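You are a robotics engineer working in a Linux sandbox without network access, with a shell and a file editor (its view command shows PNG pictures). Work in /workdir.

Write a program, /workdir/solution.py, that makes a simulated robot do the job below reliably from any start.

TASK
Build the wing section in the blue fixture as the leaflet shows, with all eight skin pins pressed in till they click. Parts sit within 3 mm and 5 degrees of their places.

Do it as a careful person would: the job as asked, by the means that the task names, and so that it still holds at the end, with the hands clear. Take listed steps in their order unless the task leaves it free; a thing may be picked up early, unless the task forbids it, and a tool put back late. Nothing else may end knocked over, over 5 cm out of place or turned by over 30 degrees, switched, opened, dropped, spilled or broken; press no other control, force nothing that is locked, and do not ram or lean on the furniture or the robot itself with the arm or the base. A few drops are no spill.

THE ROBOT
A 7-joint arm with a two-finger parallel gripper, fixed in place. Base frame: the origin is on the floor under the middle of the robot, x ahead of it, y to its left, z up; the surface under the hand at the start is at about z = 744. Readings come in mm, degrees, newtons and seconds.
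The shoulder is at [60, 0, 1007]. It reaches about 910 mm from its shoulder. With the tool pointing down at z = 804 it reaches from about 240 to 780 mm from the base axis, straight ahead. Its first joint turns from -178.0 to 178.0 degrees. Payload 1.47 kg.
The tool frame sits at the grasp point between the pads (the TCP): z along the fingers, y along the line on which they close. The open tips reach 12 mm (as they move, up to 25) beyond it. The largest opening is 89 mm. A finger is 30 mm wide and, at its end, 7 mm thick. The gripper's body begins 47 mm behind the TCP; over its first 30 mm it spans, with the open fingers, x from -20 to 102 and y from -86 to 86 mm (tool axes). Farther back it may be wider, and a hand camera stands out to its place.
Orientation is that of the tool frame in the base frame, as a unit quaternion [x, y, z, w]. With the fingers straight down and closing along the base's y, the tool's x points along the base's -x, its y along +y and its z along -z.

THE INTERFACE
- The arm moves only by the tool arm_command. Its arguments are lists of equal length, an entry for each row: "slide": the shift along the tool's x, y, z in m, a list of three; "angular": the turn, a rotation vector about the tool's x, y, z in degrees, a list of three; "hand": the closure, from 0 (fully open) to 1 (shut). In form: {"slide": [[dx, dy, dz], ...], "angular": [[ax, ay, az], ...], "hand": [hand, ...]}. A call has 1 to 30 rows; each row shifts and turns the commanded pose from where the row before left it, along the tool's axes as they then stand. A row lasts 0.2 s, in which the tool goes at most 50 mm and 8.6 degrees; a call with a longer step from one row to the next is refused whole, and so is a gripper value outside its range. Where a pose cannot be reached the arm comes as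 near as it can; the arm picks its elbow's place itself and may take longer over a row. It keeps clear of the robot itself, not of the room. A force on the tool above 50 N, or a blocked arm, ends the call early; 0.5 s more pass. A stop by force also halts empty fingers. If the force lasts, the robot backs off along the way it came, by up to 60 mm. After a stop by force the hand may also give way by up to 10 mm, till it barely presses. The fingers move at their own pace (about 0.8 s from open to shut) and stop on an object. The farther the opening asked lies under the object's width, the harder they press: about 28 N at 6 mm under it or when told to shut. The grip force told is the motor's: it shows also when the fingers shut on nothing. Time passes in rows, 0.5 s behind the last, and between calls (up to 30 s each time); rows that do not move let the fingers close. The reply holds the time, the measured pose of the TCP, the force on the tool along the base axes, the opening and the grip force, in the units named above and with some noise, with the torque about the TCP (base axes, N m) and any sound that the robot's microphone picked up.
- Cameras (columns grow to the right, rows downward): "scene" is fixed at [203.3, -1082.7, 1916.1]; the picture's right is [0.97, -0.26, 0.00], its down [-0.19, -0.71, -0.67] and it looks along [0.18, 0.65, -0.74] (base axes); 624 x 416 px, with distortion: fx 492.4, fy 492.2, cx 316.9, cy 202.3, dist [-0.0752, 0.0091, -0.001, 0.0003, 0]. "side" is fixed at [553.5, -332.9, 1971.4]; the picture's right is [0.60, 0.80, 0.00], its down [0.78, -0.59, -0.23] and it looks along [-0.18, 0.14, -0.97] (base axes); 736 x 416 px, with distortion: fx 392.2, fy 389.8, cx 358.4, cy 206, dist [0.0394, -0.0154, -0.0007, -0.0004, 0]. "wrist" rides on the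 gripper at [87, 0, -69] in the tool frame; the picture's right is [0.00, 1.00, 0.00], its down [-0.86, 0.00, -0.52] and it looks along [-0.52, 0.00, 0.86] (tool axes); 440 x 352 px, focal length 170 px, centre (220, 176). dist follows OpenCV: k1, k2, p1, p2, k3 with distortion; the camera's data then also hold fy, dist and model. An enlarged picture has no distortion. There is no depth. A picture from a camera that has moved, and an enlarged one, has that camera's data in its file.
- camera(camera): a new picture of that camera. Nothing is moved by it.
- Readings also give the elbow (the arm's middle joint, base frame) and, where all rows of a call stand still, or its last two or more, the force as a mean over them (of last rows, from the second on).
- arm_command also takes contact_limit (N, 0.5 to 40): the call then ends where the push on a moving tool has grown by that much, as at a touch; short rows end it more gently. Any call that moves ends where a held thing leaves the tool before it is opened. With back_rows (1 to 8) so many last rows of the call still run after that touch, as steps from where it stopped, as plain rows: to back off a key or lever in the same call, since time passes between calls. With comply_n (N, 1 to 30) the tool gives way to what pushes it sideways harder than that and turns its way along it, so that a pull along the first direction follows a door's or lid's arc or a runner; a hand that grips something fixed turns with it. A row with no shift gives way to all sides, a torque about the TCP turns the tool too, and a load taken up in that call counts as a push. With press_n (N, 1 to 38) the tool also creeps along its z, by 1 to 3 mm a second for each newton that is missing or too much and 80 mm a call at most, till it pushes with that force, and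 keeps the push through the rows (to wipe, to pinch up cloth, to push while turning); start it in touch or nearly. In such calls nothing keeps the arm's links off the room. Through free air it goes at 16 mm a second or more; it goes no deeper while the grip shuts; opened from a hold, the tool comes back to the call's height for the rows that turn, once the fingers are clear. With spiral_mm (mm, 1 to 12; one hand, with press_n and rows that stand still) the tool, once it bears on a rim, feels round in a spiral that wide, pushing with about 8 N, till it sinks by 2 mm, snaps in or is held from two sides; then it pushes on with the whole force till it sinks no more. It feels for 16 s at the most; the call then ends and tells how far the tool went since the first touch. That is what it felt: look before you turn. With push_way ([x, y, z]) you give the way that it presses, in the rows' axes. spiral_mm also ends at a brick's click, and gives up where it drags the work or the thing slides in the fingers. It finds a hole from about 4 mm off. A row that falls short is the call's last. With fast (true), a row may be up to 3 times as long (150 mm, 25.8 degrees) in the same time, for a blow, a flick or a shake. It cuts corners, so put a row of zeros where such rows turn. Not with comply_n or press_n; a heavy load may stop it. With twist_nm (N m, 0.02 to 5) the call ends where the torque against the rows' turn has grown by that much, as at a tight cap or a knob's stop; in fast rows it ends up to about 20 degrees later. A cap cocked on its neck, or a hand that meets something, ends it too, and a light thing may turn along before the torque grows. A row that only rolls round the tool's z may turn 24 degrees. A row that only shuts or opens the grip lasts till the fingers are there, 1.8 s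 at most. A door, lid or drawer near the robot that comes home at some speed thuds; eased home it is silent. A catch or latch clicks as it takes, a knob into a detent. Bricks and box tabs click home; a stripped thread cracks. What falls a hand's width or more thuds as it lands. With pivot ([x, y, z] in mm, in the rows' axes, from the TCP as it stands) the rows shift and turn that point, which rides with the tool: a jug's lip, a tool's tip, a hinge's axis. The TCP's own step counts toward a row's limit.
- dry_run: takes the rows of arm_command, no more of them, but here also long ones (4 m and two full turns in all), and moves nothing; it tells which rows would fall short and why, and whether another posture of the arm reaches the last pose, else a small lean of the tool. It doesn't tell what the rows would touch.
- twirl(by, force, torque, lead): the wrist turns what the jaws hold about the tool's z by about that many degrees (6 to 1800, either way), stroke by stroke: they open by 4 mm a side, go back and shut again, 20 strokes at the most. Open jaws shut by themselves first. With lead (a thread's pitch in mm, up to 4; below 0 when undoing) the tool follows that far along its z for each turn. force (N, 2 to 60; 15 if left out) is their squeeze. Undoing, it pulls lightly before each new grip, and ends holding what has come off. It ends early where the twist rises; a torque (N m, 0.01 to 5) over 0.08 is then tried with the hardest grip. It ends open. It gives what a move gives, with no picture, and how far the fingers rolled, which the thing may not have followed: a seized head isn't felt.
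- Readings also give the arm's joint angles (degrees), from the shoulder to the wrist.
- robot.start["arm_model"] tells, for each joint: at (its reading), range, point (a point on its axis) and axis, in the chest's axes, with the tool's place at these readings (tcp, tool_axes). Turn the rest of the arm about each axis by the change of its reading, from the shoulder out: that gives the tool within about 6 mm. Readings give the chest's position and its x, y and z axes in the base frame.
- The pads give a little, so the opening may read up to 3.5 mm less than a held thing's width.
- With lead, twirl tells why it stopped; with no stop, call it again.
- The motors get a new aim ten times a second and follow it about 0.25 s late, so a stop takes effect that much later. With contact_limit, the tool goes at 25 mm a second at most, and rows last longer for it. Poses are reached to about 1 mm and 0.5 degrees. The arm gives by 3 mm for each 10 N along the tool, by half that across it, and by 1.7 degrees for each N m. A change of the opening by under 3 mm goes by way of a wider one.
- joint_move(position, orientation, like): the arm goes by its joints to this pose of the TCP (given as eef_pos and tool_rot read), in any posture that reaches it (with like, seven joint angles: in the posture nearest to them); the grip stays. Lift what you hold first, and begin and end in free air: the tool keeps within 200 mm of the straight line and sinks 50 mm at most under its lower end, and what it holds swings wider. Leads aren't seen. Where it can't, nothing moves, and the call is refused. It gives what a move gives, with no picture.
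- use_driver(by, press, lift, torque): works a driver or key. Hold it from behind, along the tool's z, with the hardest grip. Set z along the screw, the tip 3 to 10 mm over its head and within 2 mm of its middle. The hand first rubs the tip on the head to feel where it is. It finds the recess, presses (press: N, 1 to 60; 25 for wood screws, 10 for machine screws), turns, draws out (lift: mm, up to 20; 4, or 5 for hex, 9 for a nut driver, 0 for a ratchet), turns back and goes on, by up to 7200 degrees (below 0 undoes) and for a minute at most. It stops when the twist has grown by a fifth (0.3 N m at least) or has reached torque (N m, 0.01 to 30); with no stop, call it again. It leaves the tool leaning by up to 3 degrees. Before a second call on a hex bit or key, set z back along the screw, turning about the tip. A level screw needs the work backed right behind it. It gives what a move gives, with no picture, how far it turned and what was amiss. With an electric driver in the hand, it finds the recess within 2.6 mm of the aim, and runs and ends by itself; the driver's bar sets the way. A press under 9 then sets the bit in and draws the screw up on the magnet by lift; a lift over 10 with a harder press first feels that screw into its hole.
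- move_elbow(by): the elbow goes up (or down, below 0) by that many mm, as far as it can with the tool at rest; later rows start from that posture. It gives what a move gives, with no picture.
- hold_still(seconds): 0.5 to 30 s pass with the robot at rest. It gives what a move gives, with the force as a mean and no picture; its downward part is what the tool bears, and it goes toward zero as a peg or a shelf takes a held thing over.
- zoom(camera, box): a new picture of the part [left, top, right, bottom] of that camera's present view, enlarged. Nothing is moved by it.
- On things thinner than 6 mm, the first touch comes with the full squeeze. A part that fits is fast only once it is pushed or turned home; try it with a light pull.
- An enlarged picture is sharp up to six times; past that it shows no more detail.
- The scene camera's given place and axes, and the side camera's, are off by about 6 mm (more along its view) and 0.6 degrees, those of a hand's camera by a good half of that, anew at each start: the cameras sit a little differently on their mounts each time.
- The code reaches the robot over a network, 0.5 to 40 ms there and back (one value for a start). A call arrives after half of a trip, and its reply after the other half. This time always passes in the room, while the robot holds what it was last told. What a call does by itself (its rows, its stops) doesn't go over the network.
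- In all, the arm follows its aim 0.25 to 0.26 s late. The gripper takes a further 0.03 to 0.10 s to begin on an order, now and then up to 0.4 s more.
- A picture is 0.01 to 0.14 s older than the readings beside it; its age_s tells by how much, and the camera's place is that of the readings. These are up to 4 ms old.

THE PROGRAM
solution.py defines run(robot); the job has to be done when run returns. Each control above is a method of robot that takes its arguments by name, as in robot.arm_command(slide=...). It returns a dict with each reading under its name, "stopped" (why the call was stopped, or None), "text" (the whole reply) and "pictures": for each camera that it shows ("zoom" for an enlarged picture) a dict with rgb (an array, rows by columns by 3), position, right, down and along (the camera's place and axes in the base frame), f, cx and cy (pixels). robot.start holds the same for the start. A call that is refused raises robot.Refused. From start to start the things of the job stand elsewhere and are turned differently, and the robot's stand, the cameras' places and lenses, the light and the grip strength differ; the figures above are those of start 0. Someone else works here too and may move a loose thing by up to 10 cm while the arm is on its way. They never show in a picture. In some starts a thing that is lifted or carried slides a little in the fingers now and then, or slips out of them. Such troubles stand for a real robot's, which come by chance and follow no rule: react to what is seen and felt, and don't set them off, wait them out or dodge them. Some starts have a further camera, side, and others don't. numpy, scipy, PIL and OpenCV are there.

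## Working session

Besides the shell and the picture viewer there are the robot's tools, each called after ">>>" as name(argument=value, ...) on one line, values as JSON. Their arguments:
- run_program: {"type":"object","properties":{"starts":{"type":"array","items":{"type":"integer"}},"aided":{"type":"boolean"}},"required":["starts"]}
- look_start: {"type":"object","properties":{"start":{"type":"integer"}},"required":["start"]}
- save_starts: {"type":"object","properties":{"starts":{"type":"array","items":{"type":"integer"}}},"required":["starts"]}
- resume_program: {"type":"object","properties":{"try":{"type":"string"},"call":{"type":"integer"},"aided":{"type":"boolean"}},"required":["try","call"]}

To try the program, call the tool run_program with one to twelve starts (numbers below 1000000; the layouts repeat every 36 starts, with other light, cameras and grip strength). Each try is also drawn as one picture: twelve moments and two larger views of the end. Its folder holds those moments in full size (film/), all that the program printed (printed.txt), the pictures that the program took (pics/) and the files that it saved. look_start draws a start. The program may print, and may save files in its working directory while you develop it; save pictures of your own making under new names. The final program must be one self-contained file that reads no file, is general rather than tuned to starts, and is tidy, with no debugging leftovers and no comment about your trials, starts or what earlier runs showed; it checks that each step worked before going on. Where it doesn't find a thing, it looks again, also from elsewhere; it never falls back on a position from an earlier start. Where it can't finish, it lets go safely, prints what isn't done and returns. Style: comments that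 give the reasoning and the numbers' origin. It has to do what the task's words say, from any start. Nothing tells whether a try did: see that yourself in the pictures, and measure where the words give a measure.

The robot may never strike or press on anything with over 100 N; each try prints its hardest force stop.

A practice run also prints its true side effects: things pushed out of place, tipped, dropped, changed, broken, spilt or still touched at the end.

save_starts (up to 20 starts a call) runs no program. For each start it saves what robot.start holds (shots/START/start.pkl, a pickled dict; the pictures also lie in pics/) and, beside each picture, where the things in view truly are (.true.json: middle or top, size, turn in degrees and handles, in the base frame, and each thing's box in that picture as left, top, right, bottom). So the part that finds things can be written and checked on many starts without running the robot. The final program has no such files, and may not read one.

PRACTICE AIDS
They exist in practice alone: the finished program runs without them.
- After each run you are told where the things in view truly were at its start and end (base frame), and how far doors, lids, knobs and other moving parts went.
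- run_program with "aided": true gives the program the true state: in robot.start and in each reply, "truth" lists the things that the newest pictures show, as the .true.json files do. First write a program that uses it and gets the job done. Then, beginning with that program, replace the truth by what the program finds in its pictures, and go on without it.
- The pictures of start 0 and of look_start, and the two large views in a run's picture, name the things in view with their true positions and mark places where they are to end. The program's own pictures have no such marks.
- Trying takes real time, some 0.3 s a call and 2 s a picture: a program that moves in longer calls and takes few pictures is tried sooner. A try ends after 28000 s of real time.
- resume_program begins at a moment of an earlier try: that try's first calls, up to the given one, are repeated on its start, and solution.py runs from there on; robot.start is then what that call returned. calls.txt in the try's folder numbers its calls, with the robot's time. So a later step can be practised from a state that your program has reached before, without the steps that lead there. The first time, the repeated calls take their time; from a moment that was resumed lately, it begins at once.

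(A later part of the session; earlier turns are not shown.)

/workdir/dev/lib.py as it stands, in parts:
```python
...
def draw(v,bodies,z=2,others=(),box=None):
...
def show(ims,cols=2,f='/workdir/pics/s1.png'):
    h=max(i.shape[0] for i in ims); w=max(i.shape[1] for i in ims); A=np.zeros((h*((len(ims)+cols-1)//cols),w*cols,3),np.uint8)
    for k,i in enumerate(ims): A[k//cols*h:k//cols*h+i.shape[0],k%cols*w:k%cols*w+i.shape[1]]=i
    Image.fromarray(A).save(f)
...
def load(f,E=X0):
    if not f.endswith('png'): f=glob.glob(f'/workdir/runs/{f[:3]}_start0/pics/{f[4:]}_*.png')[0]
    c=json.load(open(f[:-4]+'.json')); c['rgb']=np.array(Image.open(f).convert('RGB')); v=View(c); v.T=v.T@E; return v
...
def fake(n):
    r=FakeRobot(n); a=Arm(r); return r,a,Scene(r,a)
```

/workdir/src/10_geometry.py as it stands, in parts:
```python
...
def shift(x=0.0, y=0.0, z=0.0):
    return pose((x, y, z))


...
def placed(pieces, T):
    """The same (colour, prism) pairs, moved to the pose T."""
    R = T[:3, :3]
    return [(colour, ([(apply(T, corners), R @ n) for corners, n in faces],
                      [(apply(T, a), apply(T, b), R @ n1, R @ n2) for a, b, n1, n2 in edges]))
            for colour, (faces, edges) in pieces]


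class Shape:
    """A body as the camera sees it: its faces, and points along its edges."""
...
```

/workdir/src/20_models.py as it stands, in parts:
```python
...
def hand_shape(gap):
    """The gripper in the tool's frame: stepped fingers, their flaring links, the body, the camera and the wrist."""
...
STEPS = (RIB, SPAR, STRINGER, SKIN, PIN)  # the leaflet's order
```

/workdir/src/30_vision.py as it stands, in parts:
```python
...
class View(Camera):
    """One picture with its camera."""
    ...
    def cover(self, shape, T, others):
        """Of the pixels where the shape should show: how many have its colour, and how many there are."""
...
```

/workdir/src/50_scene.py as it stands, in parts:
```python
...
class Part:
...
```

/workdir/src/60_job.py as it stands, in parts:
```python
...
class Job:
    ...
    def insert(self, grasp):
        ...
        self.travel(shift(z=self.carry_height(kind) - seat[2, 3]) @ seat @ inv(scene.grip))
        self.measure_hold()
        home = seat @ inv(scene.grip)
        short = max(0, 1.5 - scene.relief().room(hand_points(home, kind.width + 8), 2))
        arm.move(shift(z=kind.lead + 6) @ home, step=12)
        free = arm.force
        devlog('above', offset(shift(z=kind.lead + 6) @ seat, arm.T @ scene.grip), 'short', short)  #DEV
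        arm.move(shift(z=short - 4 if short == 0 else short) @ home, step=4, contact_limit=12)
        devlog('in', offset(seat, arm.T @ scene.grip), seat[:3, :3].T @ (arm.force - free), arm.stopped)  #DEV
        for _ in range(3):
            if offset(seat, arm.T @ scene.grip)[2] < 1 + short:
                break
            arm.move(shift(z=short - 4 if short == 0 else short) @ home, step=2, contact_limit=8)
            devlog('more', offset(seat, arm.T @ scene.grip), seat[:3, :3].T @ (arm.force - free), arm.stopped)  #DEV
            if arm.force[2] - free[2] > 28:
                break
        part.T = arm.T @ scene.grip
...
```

>>> run_program(starts=[0,1,2,8], aided=true)

```text
start 0: the program ran to its end; ended at 563 s after 403 calls; force stops 0; side effects: none; picture: runs/010_start0/film.png
truly, at the start (base frame, mm): wing rib middle [402.0, 238.0, 773.0], turned -90.0 degrees; wing rib middle [402.0, 204.0, 773.0], turned -90.0 degrees; wing rib middle [402.0, 170.0, 773.0], turned -90.0 degrees; wing rib middle [402.0, 136.0, 773.0], turned -90.0 degrees; wing rib middle [402.0, 102.0, 773.0], turned -90.0 degrees; wing spar middle [416.0, -267.0, 758.0], turned -4.0 degrees; stringer middle [349.0, 287.0, 746.0], turned 4.0 degrees; wing spar middle [413.0, -314.0, 758.0], turned 0.0 degrees; stringer middle [516.0, 391.0, 746.0], turned 27.0 degrees; skin panel middle [615.0, -452.0, 754.0], turned 1.0 degrees; skin pin middle [274.0, -552.0, 771.0], turned 0.0 degrees; skin pin middle [310.0, -552.0, 771.0], turned 0.0 degrees; skin pin middle [346.0, -552.0, 771.0], turned 0.0 degrees; skin pin middle [382.0, -552.0, 771.0], turned 0.0 degrees; skin pin middle [418.0, -552.0, 771.0], turned 0.0 degrees; skin pin middle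 [454.0, -552.0, 771.0], turned 0.0 degrees
truly, at the end (base frame, mm): wing rib middle [412.0, 1.0, 777.0], turned -90.0 degrees; wing rib middle [412.0, -47.0, 777.0], turned -90.0 degrees; wing rib middle [412.0, -95.0, 777.0], turned -90.0 degrees; wing rib middle [412.0, -143.0, 777.0], turned -90.0 degrees; wing rib middle [412.0, -191.0, 777.0], turned -90.0 degrees; wing spar middle [340.0, -95.0, 784.0], turned -90.0 degrees; stringer middle [380.0, -95.0, 796.0], turned -90.0 degrees; wing spar middle [460.0, -95.0, 784.0], turned -90.0 degrees; stringer middle [420.0, -95.0, 796.0], turned -90.0 degrees; skin panel middle [400.0, -95.0, 817.0], turned -90.0 degrees; skin pin middle [340.0, -119.0, 816.0], turned 91.0 degrees; skin pin middle [460.0, -119.0, 816.0], turned 0.0 degrees; skin pin middle [340.0, -71.0, 816.0], turned 1.0 degrees; skin pin middle [460.0, -71.0, 816.0], turned 0.0 degrees; skin pin middle [340.0, -23.0, 816.0], turned -90.0 degrees; skin pin middle [459.0, -23.0, 816.0], turned 0.0 degrees

start 1: the program ran to its end; ended at 236 s after 160 calls; force stops 0; side effects: none; picture: runs/010_start1/film.png
truly, at the start (base frame, mm): wing rib middle [116.0, 594.0, 773.0], turned -45.0 degrees; wing rib middle [140.0, 570.0, 773.0], turned -45.0 degrees; wing rib middle [165.0, 546.0, 773.0], turned -45.0 degrees; wing rib middle [189.0, 522.0, 773.0], turned -45.0 degrees; wing rib middle [213.0, 498.0, 773.0], turned -45.0 degrees; wing spar middle [512.0, 272.0, 758.0], turned 52.0 degrees; stringer middle [117.0, 669.0, 746.0], turned 52.0 degrees; wing spar middle [338.0, 175.0, 758.0], turned -40.0 degrees; stringer middle [39.0, 710.0, 746.0], turned 47.0 degrees; skin panel middle [607.0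, 149.0, 754.0], turned 44.0 degrees; skin pin middle [584.0, -55.0, 771.0], turned 45.0 degrees; skin pin middle [610.0, -30.0, 771.0], turned 45.0 degrees; skin pin middle [635.0, -4.0, 771.0], turned 45.0 degrees; skin pin middle [660.0, 21.0, 771.0], turned 45.0 degrees; skin pin middle [686.0, 47.0, 771.0], turned 45.0 degrees; skin pin middle [711.0, 72.0, 771.0], turned 45.0 degrees
truly, at the end (base frame, mm): wing rib middle [291.0, 434.0, 777.0], turned -45.0 degrees; wing rib middle [325.0, 400.0, 777.0], turned -45.0 degrees; wing rib middle [359.0, 366.0, 777.0], turned -45.0 degrees; wing rib middle [393.0, 332.0, 777.0], turned -45.0 degrees; wing rib middle [427.0, 298.0, 777.0], turned -45.0 degrees; wing spar middle [308.0, 315.0, 784.0], turned 135.0 degrees; stringer middle [365.0, 371.0, 796.0], turned 135.0 degrees; wing spar middle [392.0, 400.0, 784.0], turned 135.0 degrees; stringer middle [86.0, 747.0, 746.0], turned 46.0 degrees; skin panel middle [607.0, 149.0, 754.0], turned 44.0 degrees; skin pin middle [584.0, -55.0, 771.0], turned 45.0 degrees; skin pin middle [610.0, -30.0, 771.0], turned 45.0 degrees; skin pin middle [635.0, -4.0, 771.0], turned 45.0 degrees; skin pin middle [660.0, 21.0, 771.0], turned 45.0 degrees; skin pin middle [686.0, 47.0, 771.0], turned 45.0 degrees; skin pin middle [711.0, 72.0, 771.0], turned 45.0 degrees
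Not finished: the fingers met something on the way down

start 2: the program ran to its end; ended at 287 s after 198 calls; force stops 0; side effects: none; picture: runs/010_start2/film.png
truly, at the start (base frame, mm): wing rib middle [452.0, 388.0, 773.0], turned -90.0 degrees; wing rib middle [452.0, 354.0, 773.0], turned -90.0 degrees; wing rib middle [452.0, 320.0, 773.0], turned -90.0 degrees; wing rib middle [452.0, 286.0, 773.0], turned -90.0 degrees; wing rib middle [452.0, 252.0, 773.0], turned -90.0 degrees; wing spar middle [396.0, -119.0, 758.0], turned -4.0 degrees; stringer middle [469.0, 547.0, 746.0], turned 162.0 degrees; wing spar middle [434.0, -170.0, 758.0], turned 2.0 degrees; stringer middle [535.0, 447.0, 746.0], turned -8.0 degrees; skin panel middle [440.0, -278.0, 754.0], turned -1.0 degrees; skin pin middle [324.0, -402.0, 771.0], turned 0.0 degrees; skin pin middle [360.0, -402.0, 771.0], turned 0.0 degrees; skin pin middle [396.0, -402.0, 771.0], turned 0.0 degrees; skin pin middle [432.0, -402.0, 771.0], turned 0.0 degrees; skin pin middle [468.0, -402.0, 771.0], turned 0.0 degrees; skin pin middle [504.0, -402.0, 771.0], turned 0.0 degrees
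truly, at the end (base frame, mm): wing rib middle [463.0, 151.0, 777.0], turned -90.0 degrees; wing rib middle [463.0, 103.0, 777.0], turned -90.0 degrees; wing rib middle [462.0, 55.0, 777.0], turned -90.0 degrees; wing rib middle [462.0, 7.0, 777.0], turned -90.0 degrees; wing rib middle [462.0, -41.0, 777.0], turned -90.0 degrees; wing spar middle [390.0, 33.0, 802.0], turned 90.0 degrees; stringer middle [430.0, 55.0, 796.0], turned -90.0 degrees; wing spar middle [510.0, 54.0, 784.0], turned 90.0 degrees; stringer middle [470.0, 55.0, 796.0], turned 90.0 degrees; skin panel middle [452.0, 55.0, 826.0], turned 90.0 degrees; skin pin middle [324.0, -402.0, 771.0], turned 0.0 degrees; skin pin middle [360.0, -402.0, 771.0], turned 0.0 degrees; skin pin middle [396.0, -402.0, 771.0], turned 0.0 degrees; skin pin middle [432.0, -402.0, 771.0], turned 0.0 degrees; skin pin middle [468.0, -402.0, 771.0], turned 0.0 degrees; skin pin middle [504.0, -402.0, 771.0], turned 0.0 degrees
Not finished: there is no way to take the next pin

start 8: the program ran to its end; ended at 193 s after 120 calls; force stops 0; side effects: none; picture: runs/010_start8/film.png
truly, at the start (base frame, mm): wing rib middle [402.0, 288.0, 773.0], turned -90.0 degrees; wing rib middle [402.0, 254.0, 773.0], turned -90.0 degrees; wing rib middle [402.0, 220.0, 773.0], turned -90.0 degrees; wing rib middle [402.0, 186.0, 773.0], turned -90.0 degrees; wing rib middle [402.0, 152.0, 773.0], turned -90.0 degrees; wing spar middle [444.0, -225.0, 758.0], turned -4.0 degrees; stringer middle [577.0, 332.0, 746.0], turned -3.0 degrees; wing spar middle [719.0, -468.0, 758.0], turned -88.0 degrees; stringer middle [391.0, 445.0, 746.0], turned 13.0 degrees; skin panel middle [389.0,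 -353.0, 754.0], turned -5.0 degrees; skin pin middle [274.0, -502.0, 771.0], turned 0.0 degrees; skin pin middle [310.0, -502.0, 771.0], turned 0.0 degrees; skin pin middle [346.0, -502.0, 771.0], turned 0.0 degrees; skin pin middle [382.0, -502.0, 771.0], turned 0.0 degrees; skin pin middle [418.0, -502.0, 771.0], turned 0.0 degrees; skin pin middle [454.0, -502.0, 771.0], turned 0.0 degrees
truly, at the end (base frame, mm): wing rib middle [413.0, 51.0, 777.0], turned -90.0 degrees; wing rib middle [413.0, 3.0, 777.0], turned -90.0 degrees; wing rib middle [413.0, -45.0, 777.0], turned -90.0 degrees; wing rib middle [413.0, -93.0, 777.0], turned -90.0 degrees; wing rib middle [413.0, -141.0, 777.0], turned -90.0 degrees; wing spar middle [461.0, -45.0, 784.0], turned -90.0 degrees; stringer middle [577.0, 332.0, 746.0], turned -3.0 degrees; wing spar middle [719.0, -468.0, 758.0], turned -88.0 degrees; stringer middle [391.0, 445.0, 746.0], turned 13.0 degrees; skin panel middle [389.0, -353.0, 754.0], turned -5.0 degrees; skin pin middle [274.0, -502.0, 771.0], turned 0.0 degrees; skin pin middle [310.0, -502.0, 771.0], turned 0.0 degrees; skin pin middle [346.0, -502.0, 771.0], turned 0.0 degrees; skin pin middle [382.0, -502.0, 771.0], turned 0.0 degrees; skin pin middle [418.0, -502.0, 771.0], turned 0.0 degrees; skin pin middle [454.0, -502.0, 771.0], turned 0.0 degrees
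Not finished: there is no way to take the next spar
```

```bash
cd /workdir; cut -c1-230 runs/010_start0/log.txt | grep -v -e "^[0-9.]*  *truth" | head -150
```

```text
5.9 confirm 0.88, 0.63 
15.2 calib 400.79 -92.96 751.21 0.00 0.84 -2.85 -0.78 -4.6 -0.1 0.06 -0.12 86.72 0.36 -68.97 0.63 0.3 -0.09 
15.2 bench -202.5 382.5 -612.5 582.5 
15.2 search white 0.89, 245, 19, -12 , 0.47, 297, -220, -12 , 0.2, 316, -208, -12 , 0.18, 277, 24, -12  
30.9 calib 399.98 -95. 751.71 -0.03 0.86 -0.21 -1.18 -4.64 -0.19 0.05 -0.13 86.66 -0.11 -69.64 0.86 -0.15 -0.75 
30.9 search green 0.77, -10, 265, -12 , 0.63, -10, 231, -12 , 0.6, 10, 265, -12 , 0.54, -10, 197, -12  
30.9 search white 0.86, -0, -457, -12 , 0.43, 239, -301, -12 , 0.43, 241, -411, -12 , 0.23, -6, -173, -12  
30.9 search white 0.98, 215, -357, -12 , 0.3, 120, -281, -12 , 0.17, 12, -216, -12  
30.9 search gold 0.95, -51, 382, -6 , 0.85, 116, 486, -6 , 0.56, -5, 423, -6 , 0.42, 81, 391, -6  
30.9 search grey 0.87, 16, -172, -11 , 0.8, 13, -220, -12 , 0.42, -122, -220, -11 , 0.34, 150, -219, -12  
30.9 plan rib -10.26 196.9 -4.28 grip 5. 0. 49  1. 0. 0  open 20 cost 0.23
55.7 hover rib -0.11 0.22 0.05 0.13 0. -0.15 0.95
59.6 down 0.21 -0.07 -0.03 -0.11 0.09 0.1 -0.5 -0.1 0.3 
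60.7 grasped 6.00 0. -0.1 0.9 
62.1 hold 0.83 0.22 -0.69 0.06 -0.08 -0.07 0.86
65.0 hold 0.21 0.02 -0.2 -0.01 0.25 -0.05 0.89
67.2 above -0.12 0.02 0.15 0.05 -0.08 -0.19 short 0
69.3 in 1.37 0.21 0.44 0.05 -0.19 -0.07 -0.1 -0.2 0.4 stopped in row 6: the force on the tool changed by as much as was asked; the commanded pose now lies on the row's line, as far along as the tool got
73.5 seated rib 0.06 0.44 0.37 0.07 -0.36 0.01 0.93
73.5 plan rib -10.28 230.9 -4.29 grip 5. 0. 49  1. 0. 0  open 20 cost 0.22
78.2 hover rib 0.02 0.39 0.07 0.37 0.01 -0.01 0.93
82.0 down -0.03 1.01 -0.33 -0. -0.01 -0.22 -0.5 -0.2 0.5 
83.2 grasped 6.10 -0.5 1. -0.4 
84.5 hold 0.73 0.35 -0.7 0.1 0.12 0.06 0.91
87.3 hold -0.07 -0.06 0.09 0.08 -0.1 0.05 0.89
90.1 above -0.12 -0.15 -0.34 -0.05 -0.15 0.27 short 0
92.1 in 0.58 -0.05 0.36 -0.05 -0.15 0.27 -0.2 -0.5 1.6 stopped in row 6: the force on the tool changed by as much as was asked; the commanded pose now lies on the row's line, as far along as the tool got
95.3 seated rib -0.35 0.28 0.3 0.13 -1.6 0.21 0.92
95.3 plan rib -10.31 264.9 -4.31 grip 5. 0. 49  1. 0. 0  open 20 cost 0.21
100.7 hover rib -0.04 0.24 0.03 0.36 0.01 -0.04 0.94
104.6 down 0.05 0.25 -0.48 0. -0.25 -0.25 -0.4 0.3 0.2 
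105.5 grasped 5.80 -1.1 -0.3 -0.2 
106.8 hold 1.61 0.3 -2.98 0.04 -1.19 0.03 0.86
109.7 hold 0.07 0.01 -0.31 0.1 -0.18 -0.02 0.87
112.4 above 0.62 0.89 0.53 0.25 -0.02 0.14 short 0
114.4 in 1.02 0.1 2.84 0.14 0.1 0.14 -0.7 0.8 1.1 stopped in row 6: the force on the tool changed by as much as was asked; the commanded pose now lies on the row's line, as far along as the tool got
115.6 more 1.22 0.1 2.84 0.14 0.1 0.14 -0.5 -1.3 1.3 stopped in row 3: the force on the tool changed by as much as was asked; the commanded pose now lies on the row's line, as far along as the tool got
116.8 more 0.93 0.1 2.94 0.14 0.21 0.14 -0.9 -0.6 0.9 stopped in row 3: the force on the tool changed by as much as was asked; the commanded pose now lies on the row's line, as far along as the tool got
118.0 more 1.02 0. 2.84 0.03 0.1 0.14 0.5 -0.7 3. stopped in row 3: the force on the tool changed by as much as was asked; the commanded pose now lies on the row's line, as far along as the tool got
121.3 seated rib 0.01 0.15 0.4 -0.17 -0.91 0.15 0.92
121.3 plan rib -10.34 298.9 -4.32 grip 5. 0. 49  1. 0. 0  open 20 cost 0.20
126.3 hover rib 0.41 0.09 0.08 0.07 0.01 -0.03 0.94
130.2 down -0.09 0.66 0.77 -0.16 0.1 0.11 0.5 -0.4 0.8 
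131.3 grasped 5.80 -0.2 0.8 -0.3 
132.7 hold 0.45 0.28 -0.8 0.09 0.28 0.02 0.88
134.7 hold 0.08 0.03 -0.06 0.08 -0.07 -0. 0.88
136.9 above -0.57 0.64 0.32 0.18 0.11 -0.1 short 0
139.0 in 0.62 0.24 0.7 0.18 -0.11 0.01 -1. 0.4 2.3 stopped in row 6: the force on the tool changed by as much as was asked; the commanded pose now lies on the row's line, as far along as the tool got
142.2 seated rib 0.04 0.1 1.48 -0.03 -1.23 0.01 0.92
142.2 plan rib -10.37 332.9 -4.33 grip 5. 0. 49  1. 0. 0  open 20 cost 0.18
147.0 hover rib 0.14 -0.31 0.05 -0.12 0.01 -0.01 0.92
150.8 down 0.19 0.32 -0.68 0.14 0.09 0.13 -0.4 0.1 0.5 
152.0 grasped 6.00 -0.1 1. 0.1 
153.3 hold 1.25 0.29 -2.8 0.07 -1. 0.02 0.87
155.8 hold 0.29 0.02 -0.24 0.09 -0.15 -0. 0.86
158.7 above 0.17 -1.08 0.49 0.15 -0.02 0.01 short 0
160.6 in 0.57 -0.38 2.49 0.15 -0.02 0.01 2.4 -0.4 0.9 stopped in row 6: the force on the tool changed by as much as was asked; the commanded pose now lies on the row's line, as far along as the tool got
162.0 more 0.57 -0.38 2.49 0.15 -0.02 0.01 1.4 -0.2 0.3 stopped in row 4: the force on the tool changed by as much as was asked; the commanded pose now lies on the row's line, as far along as the tool got
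163.3 more 0.57 -0.38 2.48 0.15 -0.13 0.01 2.5 -0.9 0.6 stopped in row 4: the force on the tool changed by as much as was asked; the commanded pose now lies on the row's line, as far along as the tool got
164.6 more 0.67 -0.29 2.48 0.15 -0.13 0.13 2.2 -0.7 0. stopped in row 3: the force on the tool changed by as much as was asked; the commanded pose now lies on the row's line, as far along as the tool got
167.8 seated rib -0.9 -0.1 3.19 -0.11 -0.43 0.09 0.91
167.8 plan spar 13.16 -219.5 -11.85 grip 24. 0. 35  1. 0. 0  open 28 cost 1.53
172.2 hover spar 0.32 -0.25 0.08 -0. 0.01 0.04 1.00
176.1 down 0.25 0.1 0.03 0.17 -0.2 -0.05 -0.7 0.1 -0.1 
177.2 grasped 14.00 -0.4 0.7 0.8 
178.5 hold 0.35 0.12 0.28 0. -0.21 0.07 0.98
182.0 hold -0.01 0.01 -0.07 -0. 0.06 -0.09 0.96
183.5 above -0.35 0.31 0.35 -0.08 -0.13 -0.11 short 0
186.4 in 0.35 0.51 0.02 0.08 0.03 -0.11 -0.5 -3.9 9.5 None
190.1 seated spar 0.44 0.21 0.86 0.1 0.1 -0.07 0.99
190.1 plan spar 15.88 -172.21 -11.43 grip -72. 0. 35  -1. 0. 0  open 24 cost 3.82
195.5 hover spar -0.23 -0.11 0.06 -0. -0.04 -0.08 0.97
199.3 down 0.81 0.28 0.32 -0.13 0.03 -0.15 0.1 0.2 -1. 
200.6 grasped 13.80 0.1 0.4 -0.3 
202.0 hold -0.34 0.24 0.47 0.05 1.29 0.03 0.83
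204.8 hold -1.75 0. 0.01 -0.01 4.39 -0.02 0.97
206.2 above -0.04 -0.52 -0.97 -0.04 0.14 -0.05 short 6.58
208.6 in 0.56 -0.22 8.88 -0.04 -0.51 0.03 -0.3 0.5 2.8 None
209.3 more 0.55 -0.22 8.98 -0.04 -0.51 -0.06 0.1 0.5 2.8 None
210.1 more 0.55 -0.22 8.98 -0.04 -0.51 -0.06 -0.9 0.4 1.5 None
210.8 more 0.55 -0.22 8.98 -0.04 -0.51 -0.06 -1.1 1.1 3. None
214.4 seated spar 0.83 -0.42 3.74 -0.1 -1.34 -0.07 0.85
214.4 plan stringer 115.56 485.74 -6.46 grip 24. 0. 21.5 1. 0. 0  open 26 cost 1.38
218.5 hover stringer -0.22 -0.5 -0.02 0. 0.02 0.09 0.99
222.5 down -0.26 0.19 -0.48 0.02 -0.09 -0.14 -0.4 -0.2 -0.3 
223.6 grasped 12.10 -0.4 0.3 -0.2 
224.9 hold 0.64 0.13 -0.8 -0.01 0.6 -0. 0.88
224.9 route 2 23.70
228.6 hold 0.12 0.04 3.22 -0. -0.26 -0.01 0.95
230.0 above 0.3 0.48 0.73 -0.09 0.14 0.12 short 0
231.8 in 0.22 0.24 -1.51 -0.01 0.54 0.04 0. -3.9 5.4 None
235.4 seated stringer -0.11 0.08 -2.36 -0.02 1.49 0.05 1.00
235.4 plan stringer -51. 381.95 -6.21 grip 24. 0. 21.5 1. 0. 0  open 26 cost 1.50
240.3 hover stringer -0.6 0.46 0. 0. 0.02 -0.16 0.96
244.1 down 0.02 -0.46 0.29 0. 0.15 -0.1 0.9 -0.1 0.8 
245.3 grasped 11.70 -0.7 -0.1 0.2 
246.6 hold 0.32 0.18 0.12 -0.01 0.1 0.05 0.88
249.7 hold 0.8 0.09 1.27 -0.01 -1.19 -0.09 0.90
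252.0 above 0.53 -0.97 0.71 -0.11 0.03 0.23 short 0
253.7 in 0.73 -0.04 -1.29 0.06 0.52 0.07 0. -0.1 4.5 None
257.4 seated stringer 0.51 0.82 -1.27 -0.02 1.27 0.02 1.00
257.4 plan skin 214.92 -357.03 -12.09 grip -4.34 0. 34.31 0.98 0. 0.17 open 36 cost 1.83
263.2 hover skin 0.37 0.15 0.28 -0. 0.04 0.01 0.99
267.1 down -0.51 -0.19 0.13 -0.01 0.19 0.02 0.1 0.2 1. 
268.2 grasped 21.90 -0.4 0.4 1.4 
269.7 hold 0.33 0.12 -0.29 -0.03 0.1 -0.15 0.97
269.7 route 2 24.47
274.4 hold 0.04 -0.02 -0.01 0.01 -0.09 -0.1 0.98
275.8 above 0.31 -0.26 -0.25 0.05 0.04 -0.12 short 0
278.1 in 0.11 0.34 0.25 0.05 0.04 -0.12 -0.2 0.4 0.3 stopped in row 7: the force on the tool changed by as much as was asked; the commanded pose now lies on the row's line, as far along as the tool got
281.3 seated skin -0.11 0.76 0.69 -0.01 0.13 -0.03 0.97
281.3 plan pin 53.98 -457.03 8.31 grip 0. 0. 30  1. 0. 0  open 26 cost 0.29
288.3 hover pin 0.5 -0.2 -0.04 -0.02 0.35 0. 0.87
292.2 down -0.02 0.08 -0.82 -0.16 0.05 0.13 -0.1 0. 0. 
293.3 grasped 12.10 -0.1 0.1 0.1 
294.9 hold 0.96 0.15 -0.76 -0.02 0.05 0. 0.53
297.7 hold 0.05 -0.02 -0.06 -0.02 -0.07 -0. 0.53
299.4 above -0.12 -0.17 -1.01 0.07 0.07 -0.08 short 0
301.5  TEXT 'heard: snap' 
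301.5 in 0.78 0.03 0.89 0.07 0.07 -0.08 -0.2 0.3 1.6 stopped in row 6: the force on the tool changed by as much as was asked; the commanded pose now lies on the row's line, as far along as the tool got
308.1 press 0.63 0.28 37.19 -0.2 -0.1 -0.2 stopped in row 7: the force on the tool changed by as much as was asked; the commanded pose now lies on the row's line, as far along as the tool got
309.6 press 0.73 0.38 37.29 -0.4 -0.9 0.8 stopped in row 5: the force on the tool changed by as much as was asked; the commanded pose now lies on the row's line, as far along as the tool got
311.1 press 0.53 0.08 37.29 -0.1 0.4 0.7 stopped in row 5: the force on the tool changed by as much as was asked; the commanded pose now lies on the row's line, as far along as the tool got
312.5 press 0.43 0.28 37.19 0.5 0.3 0.8 stopped in row 4: the force on the tool changed by as much as was asked; the commanded pose now lies on the row's line, as far along as the tool got
315.0 seated pin 0.29 -0.13 -0.08 0.05 0.65 -0.08 0.82
315.0 plan pin 17.98 -457.06 8.34 grip 0. 0. 30  1. 0. 0  open 26 cost 0.71
321.4 hover pin 0.54 -0.06 -0.03 0.02 0.27 -0. 0.87
325.2 down -0.21 -0.81 -0.28 -0.08 0.08 0.13 0.8 0.1 -0.5 
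326.3 grasped 11.90 0.2 0.8 0.5 
327.9 hold 0.77 0.16 -0.75 -0.02 -0.12 0. 0.52
331.8 hold 0.13 0.03 -0.09 -0.02 -0.16 0. 0.55
333.4 above 0.14 0.67 0.85 -0.04 0.2 0.03 short 0
335.5  TEXT 'heard: snap' 
335.5 in 0.24 -0.41 2.76 -0.2 0.2 0.03 0.9 -1.2 -4.5 stopped in row 7: the force on the tool changed by as much as was asked; the commanded pose now lies on the row's line, as far along as the tool got
336.9 more 0.34 0.17 2.15 -0.04 0.2 0.03 -0.4 -1.1 -1.1 stopped in row 4: the force on the tool changed by as much as was asked; the commanded pose now lies on the row's line, as far along as the tool got
338.1 more 0.34 0.17 2.05 -0.04 0.2 0.03 0.7 0. -0. stopped in row 3: the force on the tool changed by as much as was asked; the commanded pose now lies on the row's line, as far along as the tool got
339.5 more 0.34 0.07 1.55 -0.04 0.2 0.03 0.6 -0.5 -0.9 stopped in row 4: the force on the tool changed by as much as was asked; the commanded pose now lies on the row's line, as far along as the tool got
346.2 press 0.11 0.59 37.59 0.2 -0.5 -0.2 stopped in row 7: the force on the tool changed by as much as was asked; the commanded pose now lies on the row's line, as far along as the tool got
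347.6 press -0.09 0.52 37.49 -0.3 0.7 0.5 stopped in row 4: the force on the tool changed by as much as was asked; the commanded pose now lies on the row's line, as far along as the tool got
349.0 press -0.29 0.25 37.39 -0.5 0.6 0.7 stopped in row 4: the force on the tool changed by as much as was asked; the commanded pose now lies on the row's line, as far along as the tool got
350.4 press -0.09 -0.08 37.29 -0.1 -0.3 1. stopped in row 4: the force on the tool changed by as much as was asked; the commanded pose now lies on the row's line, as far along as the tool got
352.4 seated pin -0.24 0.56 1.01 -0.22 0.57 0.03 0.81
352.4 plan pin -18.02 -457.09 8.36 grip 0. 0. 30  1. 0. 0  open 26 cost 0.35
359.2 hover pin 0.55 -0.32 -0.03 -0. 0.34 0. 0.87
363.0 down 0.34 -0.37 0.14 0.05 0.15 0.13 0.1 0.1 1. 
364.6 grasped 12.00 0.9 -0.5 -0.2 
366.3 hold 0.93 0.15 -0.83 -0.02 -0.22 0. 0.51
368.9 hold 0.05 0.09 -0.03 0.04 -0.11 -0. 0.53
370.6 above 0.05 -0.35 -0. -0.1 -0.2 -0.08 short 0
372.7  TEXT 'heard: snap' 
```

```bash
cd /workdir; sed -i 's/arm.stopped)  #DEV/bool(arm.stopped))  #DEV/' src/60_job.py; cat > dev/lg.sh <<'E'
#!/bin/bash
# usage: lg.sh run_start  [grep -E pattern]
sed -e 's/stopped in row \([0-9]*\): the force on the tool changed.*/STOP/' /workdir/runs/$1/log.txt | grep -E "${2:-.}" | cut -c1-${3:-170}
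E
chmod +x dev/lg.sh; dev/lg.sh 010_start0 "truth|hold" | head -60; echo; dev/lg.sh 010_start0 "TEXT| in |seated pin" | tail -22
```

```text
55.7  truth-est 0.95 -0.05 0.54 -90.00 0
62.1 hold 0.83 0.22 -0.69 0.06 -0.08 -0.07 0.86
62.1  truth-est 0.8 -0.3 -0.39 -90.00 0
65.0 hold 0.21 0.02 -0.2 -0.01 0.25 -0.05 0.89
65.0  truth-est 0.9 0.43 0.27 -90.00 0
73.5  truth-est 0.87 -0.41 -0.16 -90.00 0
78.2  truth-est 0.82 -0.15 0.54 -90.00 0
84.5 hold 0.73 0.35 -0.7 0.1 0.12 0.06 0.91
84.5  truth-est 0.54 -0.28 -0.69 -90.00 1
87.3 hold -0.07 -0.06 0.09 0.08 -0.1 0.05 0.89
87.3  truth-est 0.63 0.22 0.05 -90.00 0
95.3  truth-est 1.79 -0.27 -0.37 -90.00 0
100.7  truth-est 0.89 0.01 0.59 -90.00 0
106.8 hold 1.61 0.3 -2.98 0.04 -1.19 0.03 0.86
106.8  truth-est 0.17 -0. -2.69 -90.00 1
109.7 hold 0.07 0.01 -0.31 0.1 -0.18 -0.02 0.87
109.7  truth-est 0.96 0.51 -2.85 -90.00 1
121.3  truth-est 2.11 -0.25 -0.32 -90.00 0
126.3  truth-est 0.45 0.02 0.54 -90.00 0
132.7 hold 0.45 0.28 -0.8 0.09 0.28 0.02 0.88
132.7  truth-est 0.12 0.15 0.19 -90.00 0
134.7 hold 0.08 0.03 -0.06 0.08 -0.07 -0. 0.88
134.7  truth-est 0.08 -0.01 -0.44 -90.00 0
142.2  truth-est 1.17 -0.12 -1.46 -90.00 0
147.0  truth-est 0.73 0.34 0.59 -90.00 0
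153.3 hold 1.25 0.29 -2.8 0.07 -1. 0.02 0.87
153.3  truth-est 0.37 0.08 -2.57 -90.00 0
155.8 hold 0.29 0.02 -0.24 0.09 -0.15 -0. 0.86
155.8  truth-est 0.16 -0.17 -2.5 -90.00 1
167.8  truth-est 1.74 0.04 -3. -90.00 0
172.2  truth-est -0.34 0.74 0.06 0.00 0
178.5 hold 0.35 0.12 0.28 0. -0.21 0.07 0.98
178.5  truth-est -1.16 0.69 -0.05 0.00 0
182.0 hold -0.01 0.01 -0.07 -0. 0.06 -0.09 0.96
182.0  truth-est 0.28 -0.04 0.36 -90.00 0
190.1  truth-est -0.49 -0.16 -0.58 -90.00 0
195.5  truth-est 0.01 -0.13 -0.35 -4.00 0
202.0 hold -0.34 0.24 0.47 0.05 1.29 0.03 0.83
202.0  truth-est 0.46 -0.18 -0.36 -4.00 2
204.8 hold -1.75 0. 0.01 -0.01 4.39 -0.02 0.97
204.8  truth-est -0.2 -0.28 0.09 -90.00 5
214.4  truth-est 0.47 0.37 -3.46 -90.00 0
218.5  truth-est 0.54 0.69 0.77 27.00 0
224.9 hold 0.64 0.13 -0.8 -0.01 0.6 -0. 0.88
224.9  truth-est -0.58 0.32 0.26 28.00 0
228.6 hold 0.12 0.04 3.22 -0. -0.26 -0.01 0.95
228.6  truth-est -0.11 0.07 1.66 -90.00 0
235.4  truth-est 0.03 -0.06 2.64 -90.00 0
240.3  truth-est 0.42 -0.42 0.49 4.00 0
246.6 hold 0.32 0.18 0.12 -0.01 0.1 0.05 0.88
246.6  truth-est 0.3 0.04 0.17 4.00 0
249.7 hold 0.8 0.09 1.27 -0.01 -1.19 -0.09 0.90
249.7  truth-est -0.54 -0.13 1.17 -90.00 0
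257.4  truth-est -0.53 -0.8 1.55 -90.00 0
263.2  truth-est -0.09 -0.02 -0.4 1.00 0
269.7 hold 0.33 0.12 -0.29 -0.03 0.1 -0.15 0.97
269.7  truth-est -0.49 0.08 0.49 1.00 0
274.4 hold 0.04 -0.02 -0.01 0.01 -0.09 -0.1 0.98
274.4  truth-est 0.16 -0.52 -0.39 -90.00 0
281.3  truth-est 0.09 -0.74 0.1 -90.00 0

315.0 seated pin 0.29 -0.13 -0.08 0.05 0.65 -0.08 0.82
335.5  TEXT 'heard: snap' 
335.5 in 0.24 -0.41 2.76 -0.2 0.2 0.03 0.9 -1.2 -4.5 STOP
352.4 seated pin -0.24 0.56 1.01 -0.22 0.57 0.03 0.81
372.7  TEXT 'heard: snap' 
372.7 in 0.15 0.05 2.4 -0.1 -0.2 -0.08 2.6 0.5 -3.5 STOP
390.3 seated pin -0.52 0.01 0.37 -0.17 0.54 -0.19 0.81
409.7 in -0.15 0.32 3.12 -0.01 0.21 0.03 1.1 0.2 -3.7 STOP
412.3  TEXT 'heard: snap' 
426.4 seated pin -0.29 0.05 -0.54 0.03 0.57 0.03 0.82
443.7  TEXT 'heard: snap' 
443.7 in 0.51 0.21 2.11 0. -0.05 0.14 1.9 -0.6 -5.2 STOP
460.0 seated pin 0.09 -0.19 0.1 0.26 0.76 0.14 0.83
477.3 in -0.38 -0.67 2.89 0.1 0. -0.2 -0.3 -1.4 -5.4 STOP
478.8  TEXT 'heard: snap' 
495.1 seated pin -0.27 -0.16 0.27 0.78 -0.01 -0.31 0.82
513.1  TEXT 'heard: snap' 
513.1 in 0.67 -0.47 0.96 -0.08 -0.19 -0.2 -2.1 1.6 9.3 None
526.7 seated pin 0.23 -0.33 -0.08 0.6 0.74 -0.2 0.75
547.1  TEXT 'heard: snap' 
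547.1 in -0.43 -0.57 1.74 -0.18 0.12 -0.09 1.6 0. -4. STOP
561.7 seated pin 0.04 -1.24 1.31 -1. 1.1 -0.08 0.73
```

```bash
cd /workdir; dev/lg.sh 010_start1 "calib|search|plan s|TEXT|touch|spar|stringer" ; dev/lg.sh 010_start1 | tail -22;  echo; dev/lg.sh 010_start8 "calib|search|TEXT|touch|spar|stringer| in "
```

```text
15.0 calib 349.57 357.08 752.32 45.02 0.87 1.07 3.31 -0.23 -0.29 -0.11 -0.34 87.27 0.35 -69.16 -1.64 0.03 -0.51 
15.0 search white 0.87, 164, 127, -12 , 0.47, 172, 355, -12 , 0.29, 154, -136, -12 , 0.21, 179, -135, -12  
30.8 calib 350.06 356.86 752.62 45.02 0.88 1.73 2.94 -0.91 -0.26 -0.1 -0.34 86.69 0.11 -69.21 -1.05 0.3 -0.41 
30.8 search green 0.78, -10, 265, -12 , 0.64, -10, 231, -12 , 0.61, 10, 265, -12 , 0.54, -10, 197, -12  
30.8 search white 0.84, -1, -457, -12 , 0.42, 8, -383, -12 , 0.26, -146, -123, -12 , 0.21, 45, -180, -12  
30.8 search white 0.98, 34, -328, -12 , 0.35, -36, -249, -12 , 0.35, 191, -330, -12  
30.8 search gold 0.98, 55, 385, -6 , 0.88, 29, 470, -6 , 0.63, -79, 369, -6 , 0.4, 165, 474, -6  
30.8 search grey 0.81, -137, -120, -12 , 0.78, 54, -174, -12 , 0.42, -82, -191, -12 , 0.3, -126, -250, -12  
161.1 plan spar -137.34 -120.46 -11.85 grip -24. -0. 35  -1. 0. 0  open 24 cost 2.21
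166.1 hover spar 0.1 -0.42 0.05 0. 0.02 -0.05 1.00
184.4 seated spar -0.31 0.58 0.49 0.17 -0.01 0.14 1.00
184.4 plan spar 54.21 -174.33 -11.6 grip 24. 0. 44  1. 0. 0  open 28 cost 2.36
188.6 hover spar -0.09 0.3 -0.04 0. -0.02 -0.07 1.00
205.5 seated spar -0.01 -0.65 0.8 0.07 -0.02 -0.18 1.00
205.5 plan stringer 55.02 385.34 -6. grip 24. 0. 21.5 1. 0. 0  open 26 cost 1.53
210.4 hover stringer 0.17 0.25 -0.12 -0. -0.01 0.01 0.98
226.8 seated stringer -0.63 -0.56 -1.5 -0.23 1.09 -0.2 0.99
226.8 plan stringer 29.39 469.72 -6.27 grip -24. -0. 21.5 -1. 0. 0  open 26 cost 2.03
230.3 hover stringer 1.1 -0.46 -0.02 0. -0.01 -0.04 0.97
234.5 touch at -0.63 -0.12 -8.57 0.11 0.06 -0.06 0.5 -0.8 1. 
197.4  truth-est 0.2 -0.04 -1.34 135.00 1
198.9 above -0.04 -0.01 -0.24 -0.1 -0.12 -0.24 short 0
201.9 in 0.08 -0.54 0.13 0.05 -0.18 -0.24 -2.26 3.11 9.6 None
205.5 seated spar -0.01 -0.65 0.8 0.07 -0.02 -0.18 1.00
205.5  truth-est 0.18 0.01 -1.42 135.00 0
205.5 plan stringer 55.02 385.34 -6. grip 24. 0. 21.5 1. 0. 0  open 26 cost 1.53
210.4 hover stringer 0.17 0.25 -0.12 -0. -0.01 0.01 0.98
210.4  truth-est 0.87 -0.22 -0.49 52.00 0
214.2 down 0.32 0.17 -0.41 -0.3 -0.15 -0.12 0. 0.5 0.2 
215.4 grasped 12.00 0.2 -0.3 0.1 
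216.7 hold 0.27 -0.06 -0.97 0. -0.86 -0.07 0.88
216.7  truth-est 0.57 0.47 -1.25 52.00 0
220.0 hold 0.75 -0.09 1.03 0.01 -0.63 -0.01 0.96
220.0  truth-est 0.27 0.66 -1.18 135.00 1
221.4 above 0.27 0.17 -1.26 -0.01 -0.26 -0.12 short 0
223.1 in -0.7 -0.23 -0.1 -0.25 0.63 -0.22 -0.78 2.05 8.8 None
226.8 seated stringer -0.63 -0.56 -1.5 -0.23 1.09 -0.2 0.99
226.8  truth-est 0.04 -0.01 0.88 135.00 0
226.8 plan stringer 29.39 469.72 -6.27 grip -24. -0. 21.5 -1. 0. 0  open 26 cost 2.03
230.3 hover stringer 1.1 -0.46 -0.02 0. -0.01 -0.04 0.97
230.3  truth-est -0.58 0.37 -0.33 47.00 0
234.5 touch at -0.63 -0.12 -8.57 0.11 0.06 -0.06 0.5 -0.8 1. 

14.6 calib 400.54 -44.19 749.91 0.03 0.87 0.66 -5.2 -1.5 -0.13 0.01 -0.08 87.01 -0.33 -69.17 -1.33 -0.02 -0.58 
14.6 search white 0.92, 241, 51, -12 , 0.42, 328, -504, -12 , 0.21, 342, -503, -12 , 0.2, 272, 55, -12  
30.1 calib 400.03 -45.47 751.22 -0.08 0.88 1.51 -3.99 -2.86 -0.06 0.02 -0.07 86.73 0.13 -69.04 -1.1 0.43 -0.33 
30.1 search green 0.81, -10, 265, -12 , 0.66, -10, 231, -12 , 0.63, 10, 265, -12 , 0.57, -10, 197, -12  
30.1 search white 0.85, 1, -457, -13 , 0.38, -13, -363, -12 , 0.26, 36, -184, -12 , 0.22, 320, -447, -12  
30.1 search white 0.98, -11, -308, -12 , 0.34, -55, -224, -12 , 0.22, 125, -272, -12  
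30.1 search gold 0.94, 176, 377, -6 , 0.88, -10, 490, -6 , 0.47, 46, 383, -6 , 0.39, 115, 518, -6  
30.1 search grey 0.82, 44, -180, -12 , 0.72, 318, -423, -12 , 0.46, 177, -189, -12 , 0.29, 314, -287, -12  
68.9 in 0.74 -0.75 0.19 0.19 -0.05 -0.06 -3.3 1.8 7.2 None
90.6 in 0.5 -0.94 0.04 0.03 0.25 -0.04 -0.1 1.4 1.6 STOP
112.3 in 0.59 0.25 -0.05 0.05 0.06 0.06 0.9 -0.6 2. STOP
133.7 in 0.26 0.11 0.54 0.02 -0.36 0.04 -0.6 -0.2 1.2 STOP
153.7 in 0.64 0.08 0.39 0.09 -0.23 -0.06 -1.8 -0.3 3.8 STOP
156.8 plan spar 44.27 -179.8 -12.21 grip -24. -0. 35  -1. 0. 0  open 28 cost 1.49
162.8 hover spar -0.13 0.11 0.21 0. -0.02 0. 0.99
176.7 in 0.2 -0.14 0.15 -0.08 -0.05 -0.04 3.09 3.8 7.4 None
180.3 seated spar -0.48 -0.47 0.04 -0.02 0.04 -0.06 0.98
```

```bash
cd /workdir; dev/lg.sh 010_start2 "calib|search| in |TEXT" | head -14; dev/lg.sh 010_start2 | sed -n '/plan spar/,$p' | grep -v -e down -e grasped
```

```text
15.0 calib 452.01 56.3 759.35 0.03 0.86 1.74 -1.03 -3.21 -0.13 -0.15 -0. 86.79 -0.22 -68.92 -0.85 0.44 -0.05 
15.0 search white 0.94, 237, 27, -12 , 0.18, 268, 27, -12 , 0.0, 334, 38, -12 , 0.0, 364, 37, -12  
29.1 calib 449.9 54.78 751.67 0.00 0.87 3.06 -1.7 4.54 -0.18 -0.16 -0. 86.61 0.09 -69.07 -0.64 0.72 -0.14 
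29.1 search green 0.77, -10, 265, -12 , 0.63, -10, 231, -12 , 0.6, 10, 265, -12 , 0.54, -10, 197, -12  
29.1 search white 0.83, 1, -457, -12 , 0.36, -16, -387, -12 , 0.35, 23, -278, -12 , 0.18, -41, -181, -12  
29.1 search white 0.97, -10, -333, -12 , 0.36, 40, -246, -12 , 0.32, -63, -248, -12  
29.1 search gold 0.96, 85, 392, -6 , 0.9, 19, 493, -6 , 0.61, -42, 409, -6 , 0.44, 138, 454, -6  
29.1 search grey 0.83, -16, -225, -12 , 0.63, -41, -174, -12 , 0.33, 121, -220, -12 , 0.3, 90, -184, -12  
66.6 in 1.09 -0.01 0.63 0.09 -0.21 0.04 0.7 -0.4 0.6 STOP
86.8 in 1.15 0.38 0.39 0.2 -0.19 -0.01 0.2 -1.2 0.5 STOP
107.3 in 1.01 -0.03 0.88 -0.08 -0.16 0.01 -1.6 -0.4 0.8 STOP
128.4 in 0.83 -0.14 0.82 0.13 -0.31 0.01 -0.6 -1.7 10.4 None
148.7 in 0.89 0. 1.13 -0.08 -0.2 -0.02 -0.6 -0.3 1.3 STOP
176.3 in -0.19 -0.75 0.58 -0.16 0.08 -0.18 -0.8 1.1 7.3 None
155.8 plan spar -16.03 -224.65 -11.74 grip 24. 0. 35  1. 0. 0  open 28 cost 1.49
162.0 hover spar 0.18 0.04 0.16 -0. -0. -0.05 1.00
162.0  truth-est -0.08 -0.19 -0.08 2.00 0
168.2 hold 0.34 0.39 -0. 0. -0.13 -0.02 0.98
168.2  truth-est 0.18 0.67 -0.03 2.00 0
171.2 hold -0.06 0.04 -0.03 0. 0.28 0.04 0.92
171.2  truth-est 0.36 -0.1 0.08 90.00 0
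173.3 above 0.51 -0.15 -1.02 0. -0.41 -0.18 short 0
176.3 in -0.19 -0.75 0.58 -0.16 0.08 -0.18 -0.8 1.1 7.3 None
179.9 seated spar -1.43 -0.45 3.34 -0.38 1.77 -0.14 0.94
179.9  truth-est 0.18 0.26 -2.99 90.00 0
179.9 plan spar -41.32 -174.49 -11.57 grip 24. -0. 44  -1. 0. 0  open 28 cost 2.86
184.1 hover spar -4.87 0.39 0.08 0.01 0. -0.11 0.91
184.1  truth-est 17.48 -0.22 -0.16 -4.00 0
184.1 plan spar -36.48 -175.22 -11.49 grip 24. -0. 44  -1. 0. 0  open 28 cost 2.86
186.4 hover spar -3.67 -0.2 0.07 0. 0. 0.01 0.87
186.4  truth-est 21.15 -0.02 -0.23 -4.00 0
186.4 plan spar -32.81 -175.27 -11.42 grip 24. -0. 35  -1. 0. 0  open 24 cost 2.46
189.8 hover spar -1.05 0.25 0.08 0. -0. 0.01 0.86
189.8  truth-est 22.2 -0.27 -0.31 -4.00 0
196.0 hold -0.03 0.47 -0.06 0. -0.36 0.03 0.93
196.0  truth-est 22.02 -0.03 0.11 -4.00 0
198.6 hold -0.13 0.03 -0.31 0. 0.08 0.02 0.89
198.6  truth-est 21.62 0.21 -0.46 90.00 0
200.0 above -1.11 0.76 0.48 -0. -0.07 -0.14 short 0
202.3 in -0.96 0.81 19.02 -0.09 0.01 -0.14 -0.1 0.6 -0.7 STOP
203.5 more -0.46 0.81 19.02 -0.09 0.01 -0.14 0.3 0.5 -0.5 STOP
204.7 more -0.66 0.31 18.95 -0.09 -0.15 -0.14 -0.4 -2.3 1.1 STOP
206.0 more -0.06 0.31 18.85 -0.09 -0.15 -0.14 -0.3 -0.2 0.3 STOP
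209.2 seated spar 0.24 0.18 20.55 -0.07 -0.53 -0.08 0.90
209.2  truth-est 21.68 -0.07 -2.41 90.00 0
209.2 plan stringer 84.61 391.78 -5.69 grip -24. -0. 21.5 -1. 0. 0  open 26 cost 1.60
214.3 hover stringer -0.15 -0.03 -0.12 0. 0.01 -0.03 0.98
214.3  truth-est -0.29 -0.47 0.15 -8.00 0
220.5 hold -0.23 0.44 0.44 -0.03 0.57 0.04 0.92
220.5  truth-est -0.49 -0.39 1.1 -8.00 0
224.1 hold 1.03 0.04 -0.18 -0.01 -1.65 -0.12 0.97
224.1  truth-est 0.03 -0.68 -0.52 90.00 1
225.6 above -0.55 -0.85 -0.6 0.04 0.1 -0.09 short 0
227.3 in -0.53 0.59 -0.16 0.12 -0.46 -0.09 0.9 -4. 8.1 None
230.9 seated stringer -0.18 0.24 -0.64 0.08 -0.61 -0.22 1.00
230.9  truth-est -0.04 -0.14 0.98 90.00 0
230.9 plan stringer 18.53 492.77 -6.21 grip -24. -0. 21.5 -1. 0. 0  open 26 cost 1.70
236.0 hover stringer -0.18 0.4 -0.04 0. -0.01 0.05 0.91
236.0  truth-est -0.55 -0.06 0.58 162.00 0
243.2 hold 0.18 0.47 -0.24 -0.03 -0.64 -0.05 0.93
243.2  truth-est -0.12 -0.98 0.14 162.00 0
248.0 hold 0.36 -0.09 1.17 0.01 0.1 0.03 0.98
248.0  truth-est -0.11 -0.53 0.71 -90.00 1
249.4 above 0.23 -0.35 -0.32 0.11 -0.16 -0.14 short 0
251.1 in -0.41 0.65 -1.05 0.11 -0.32 -0.14 2.1 -0.8 5.8 None
254.8 seated stringer 0.05 0.34 -0.28 0.13 -0.78 -0.21 1.00
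254.8  truth-est -0.27 -0.24 0.62 -90.00 0
254.8 plan skin -9.66 -332.61 -11.91 grip 0. 0. 32  1. 0. 0  open 36 cost 0.59
258.9 hover skin -0.27 -0.24 0.15 0.01 0.04 -0.08 0.99
258.9  truth-est -0. 0.09 -0.4 -1.00 0
265.2 hold 0.35 0.37 -0.43 -0.03 -0.08 -0.22 0.95
265.2  truth-est -0.77 0.84 -0.42 -1.00 0
268.1 hold -0.13 0.01 0.12 0.03 0.03 0.02 0.94
268.1  truth-est 0.36 0.62 -0.45 90.00 0
270.2 above -0.49 -0.49 -0.06 0.16 -0.25 -0.21 short 0
271.8 in 0.31 -1.12 14.84 0.65 -0.09 -0.29 0.7 1.5 4.5 STOP
273.2 more 0.67 -1.16 14.94 0.4 -0.01 0.2 0.5 1.6 4.6 STOP
274.4 more 0.66 0.04 14.94 0.4 -0.17 0.2 1. 0.8 3.1 STOP
275.7 more 0.22 0.28 14.94 0.65 -0.09 0.11 1.3 1.4 0.7 STOP
278.9 seated skin -0.92 0.04 12.91 5.82 -0.86 -0.35 0.75
278.9  truth-est 1.33 -0.97 -2.94 90.00 8
```

```bash
cd /workdir; cat >> dev/lib.py <<'E'
KINDS={k.name:k for k in STEPS}
def runviews(run):
    """records of a run with their View and Scene"""
    import os
    d=f'/workdir/runs/{run}'; R=[]; f=open(d+'/views.pkl','rb')
    while True:
        try: R.append(pickle.load(f))
        except EOFError: break
    files=sorted(p for p in glob.glob(d+'/pics/*.png') if not os.path.basename(p).startswith('000'))
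    for r in R: r['file']=files[r['n']-1] if r['n']<=len(files) else None
    return R
def rview(r):
    sh=dict(r['shot']); sh['rgb']=np.array(Image.open(r['file']).convert('RGB')); v=View(sh,r['cast']); v.T=r['T']; v.tool=r['tool']; v.hand=[(hand_shape(round(r['gap'])),v.tool)]; return v
def rscene(r):
    _,a,sc=fake(0); sc.fixture=r['fixture']; sc.bench=sc.fixture@shift(z=-12); sc.rack,sc.bar,sc.stand=r['rack'],r['bar'],r['stand']; sc.mount,sc.eye,sc.bias,sc.grip=r['mount'],r['eye'],r['bias'],r['grip']
    for n,T,seated,held in r['parts']:
        p=Part(KINDS[n],T); p.seat=T if seated else None; sc.parts.append(p)
        if held: sc.held=p
    return sc
E
cat > dev/t3.py <<'E'
exec(open('dev/lib.py').read())
R=runviews('010_start0'); ims=[]; seen={}
for r in R:
    sc=rscene(r)
    if sc.held:
        k=sc.held.kind.name; seen[k]=seen.get(k,0)+1
        if seen[k]==2 or (k=='rib' and seen[k]==6):
            v=rview(r); sh=Shape(placed(sc.held.kind.shape.pieces,sc.grip),3); ims.append(draw(v,[(sh,v.tool)],1)); print(k,v.f,r['t'],v.cover(sh,v.tool,[]))
show(ims,3)
E
python3 dev/t3.py
```

```text
rib 193.4 65.0 [3674. 4040.]
rib 191.6 109.7 [3557. 3983.]
spar 194.7 182.0 [9050. 9086.]
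stringer 209.7 228.6 [6981. 7226.]
skin 180.6 274.4 [52770. 52999.]
pin 681.4 297.7 [ 7320. 10679.]
```

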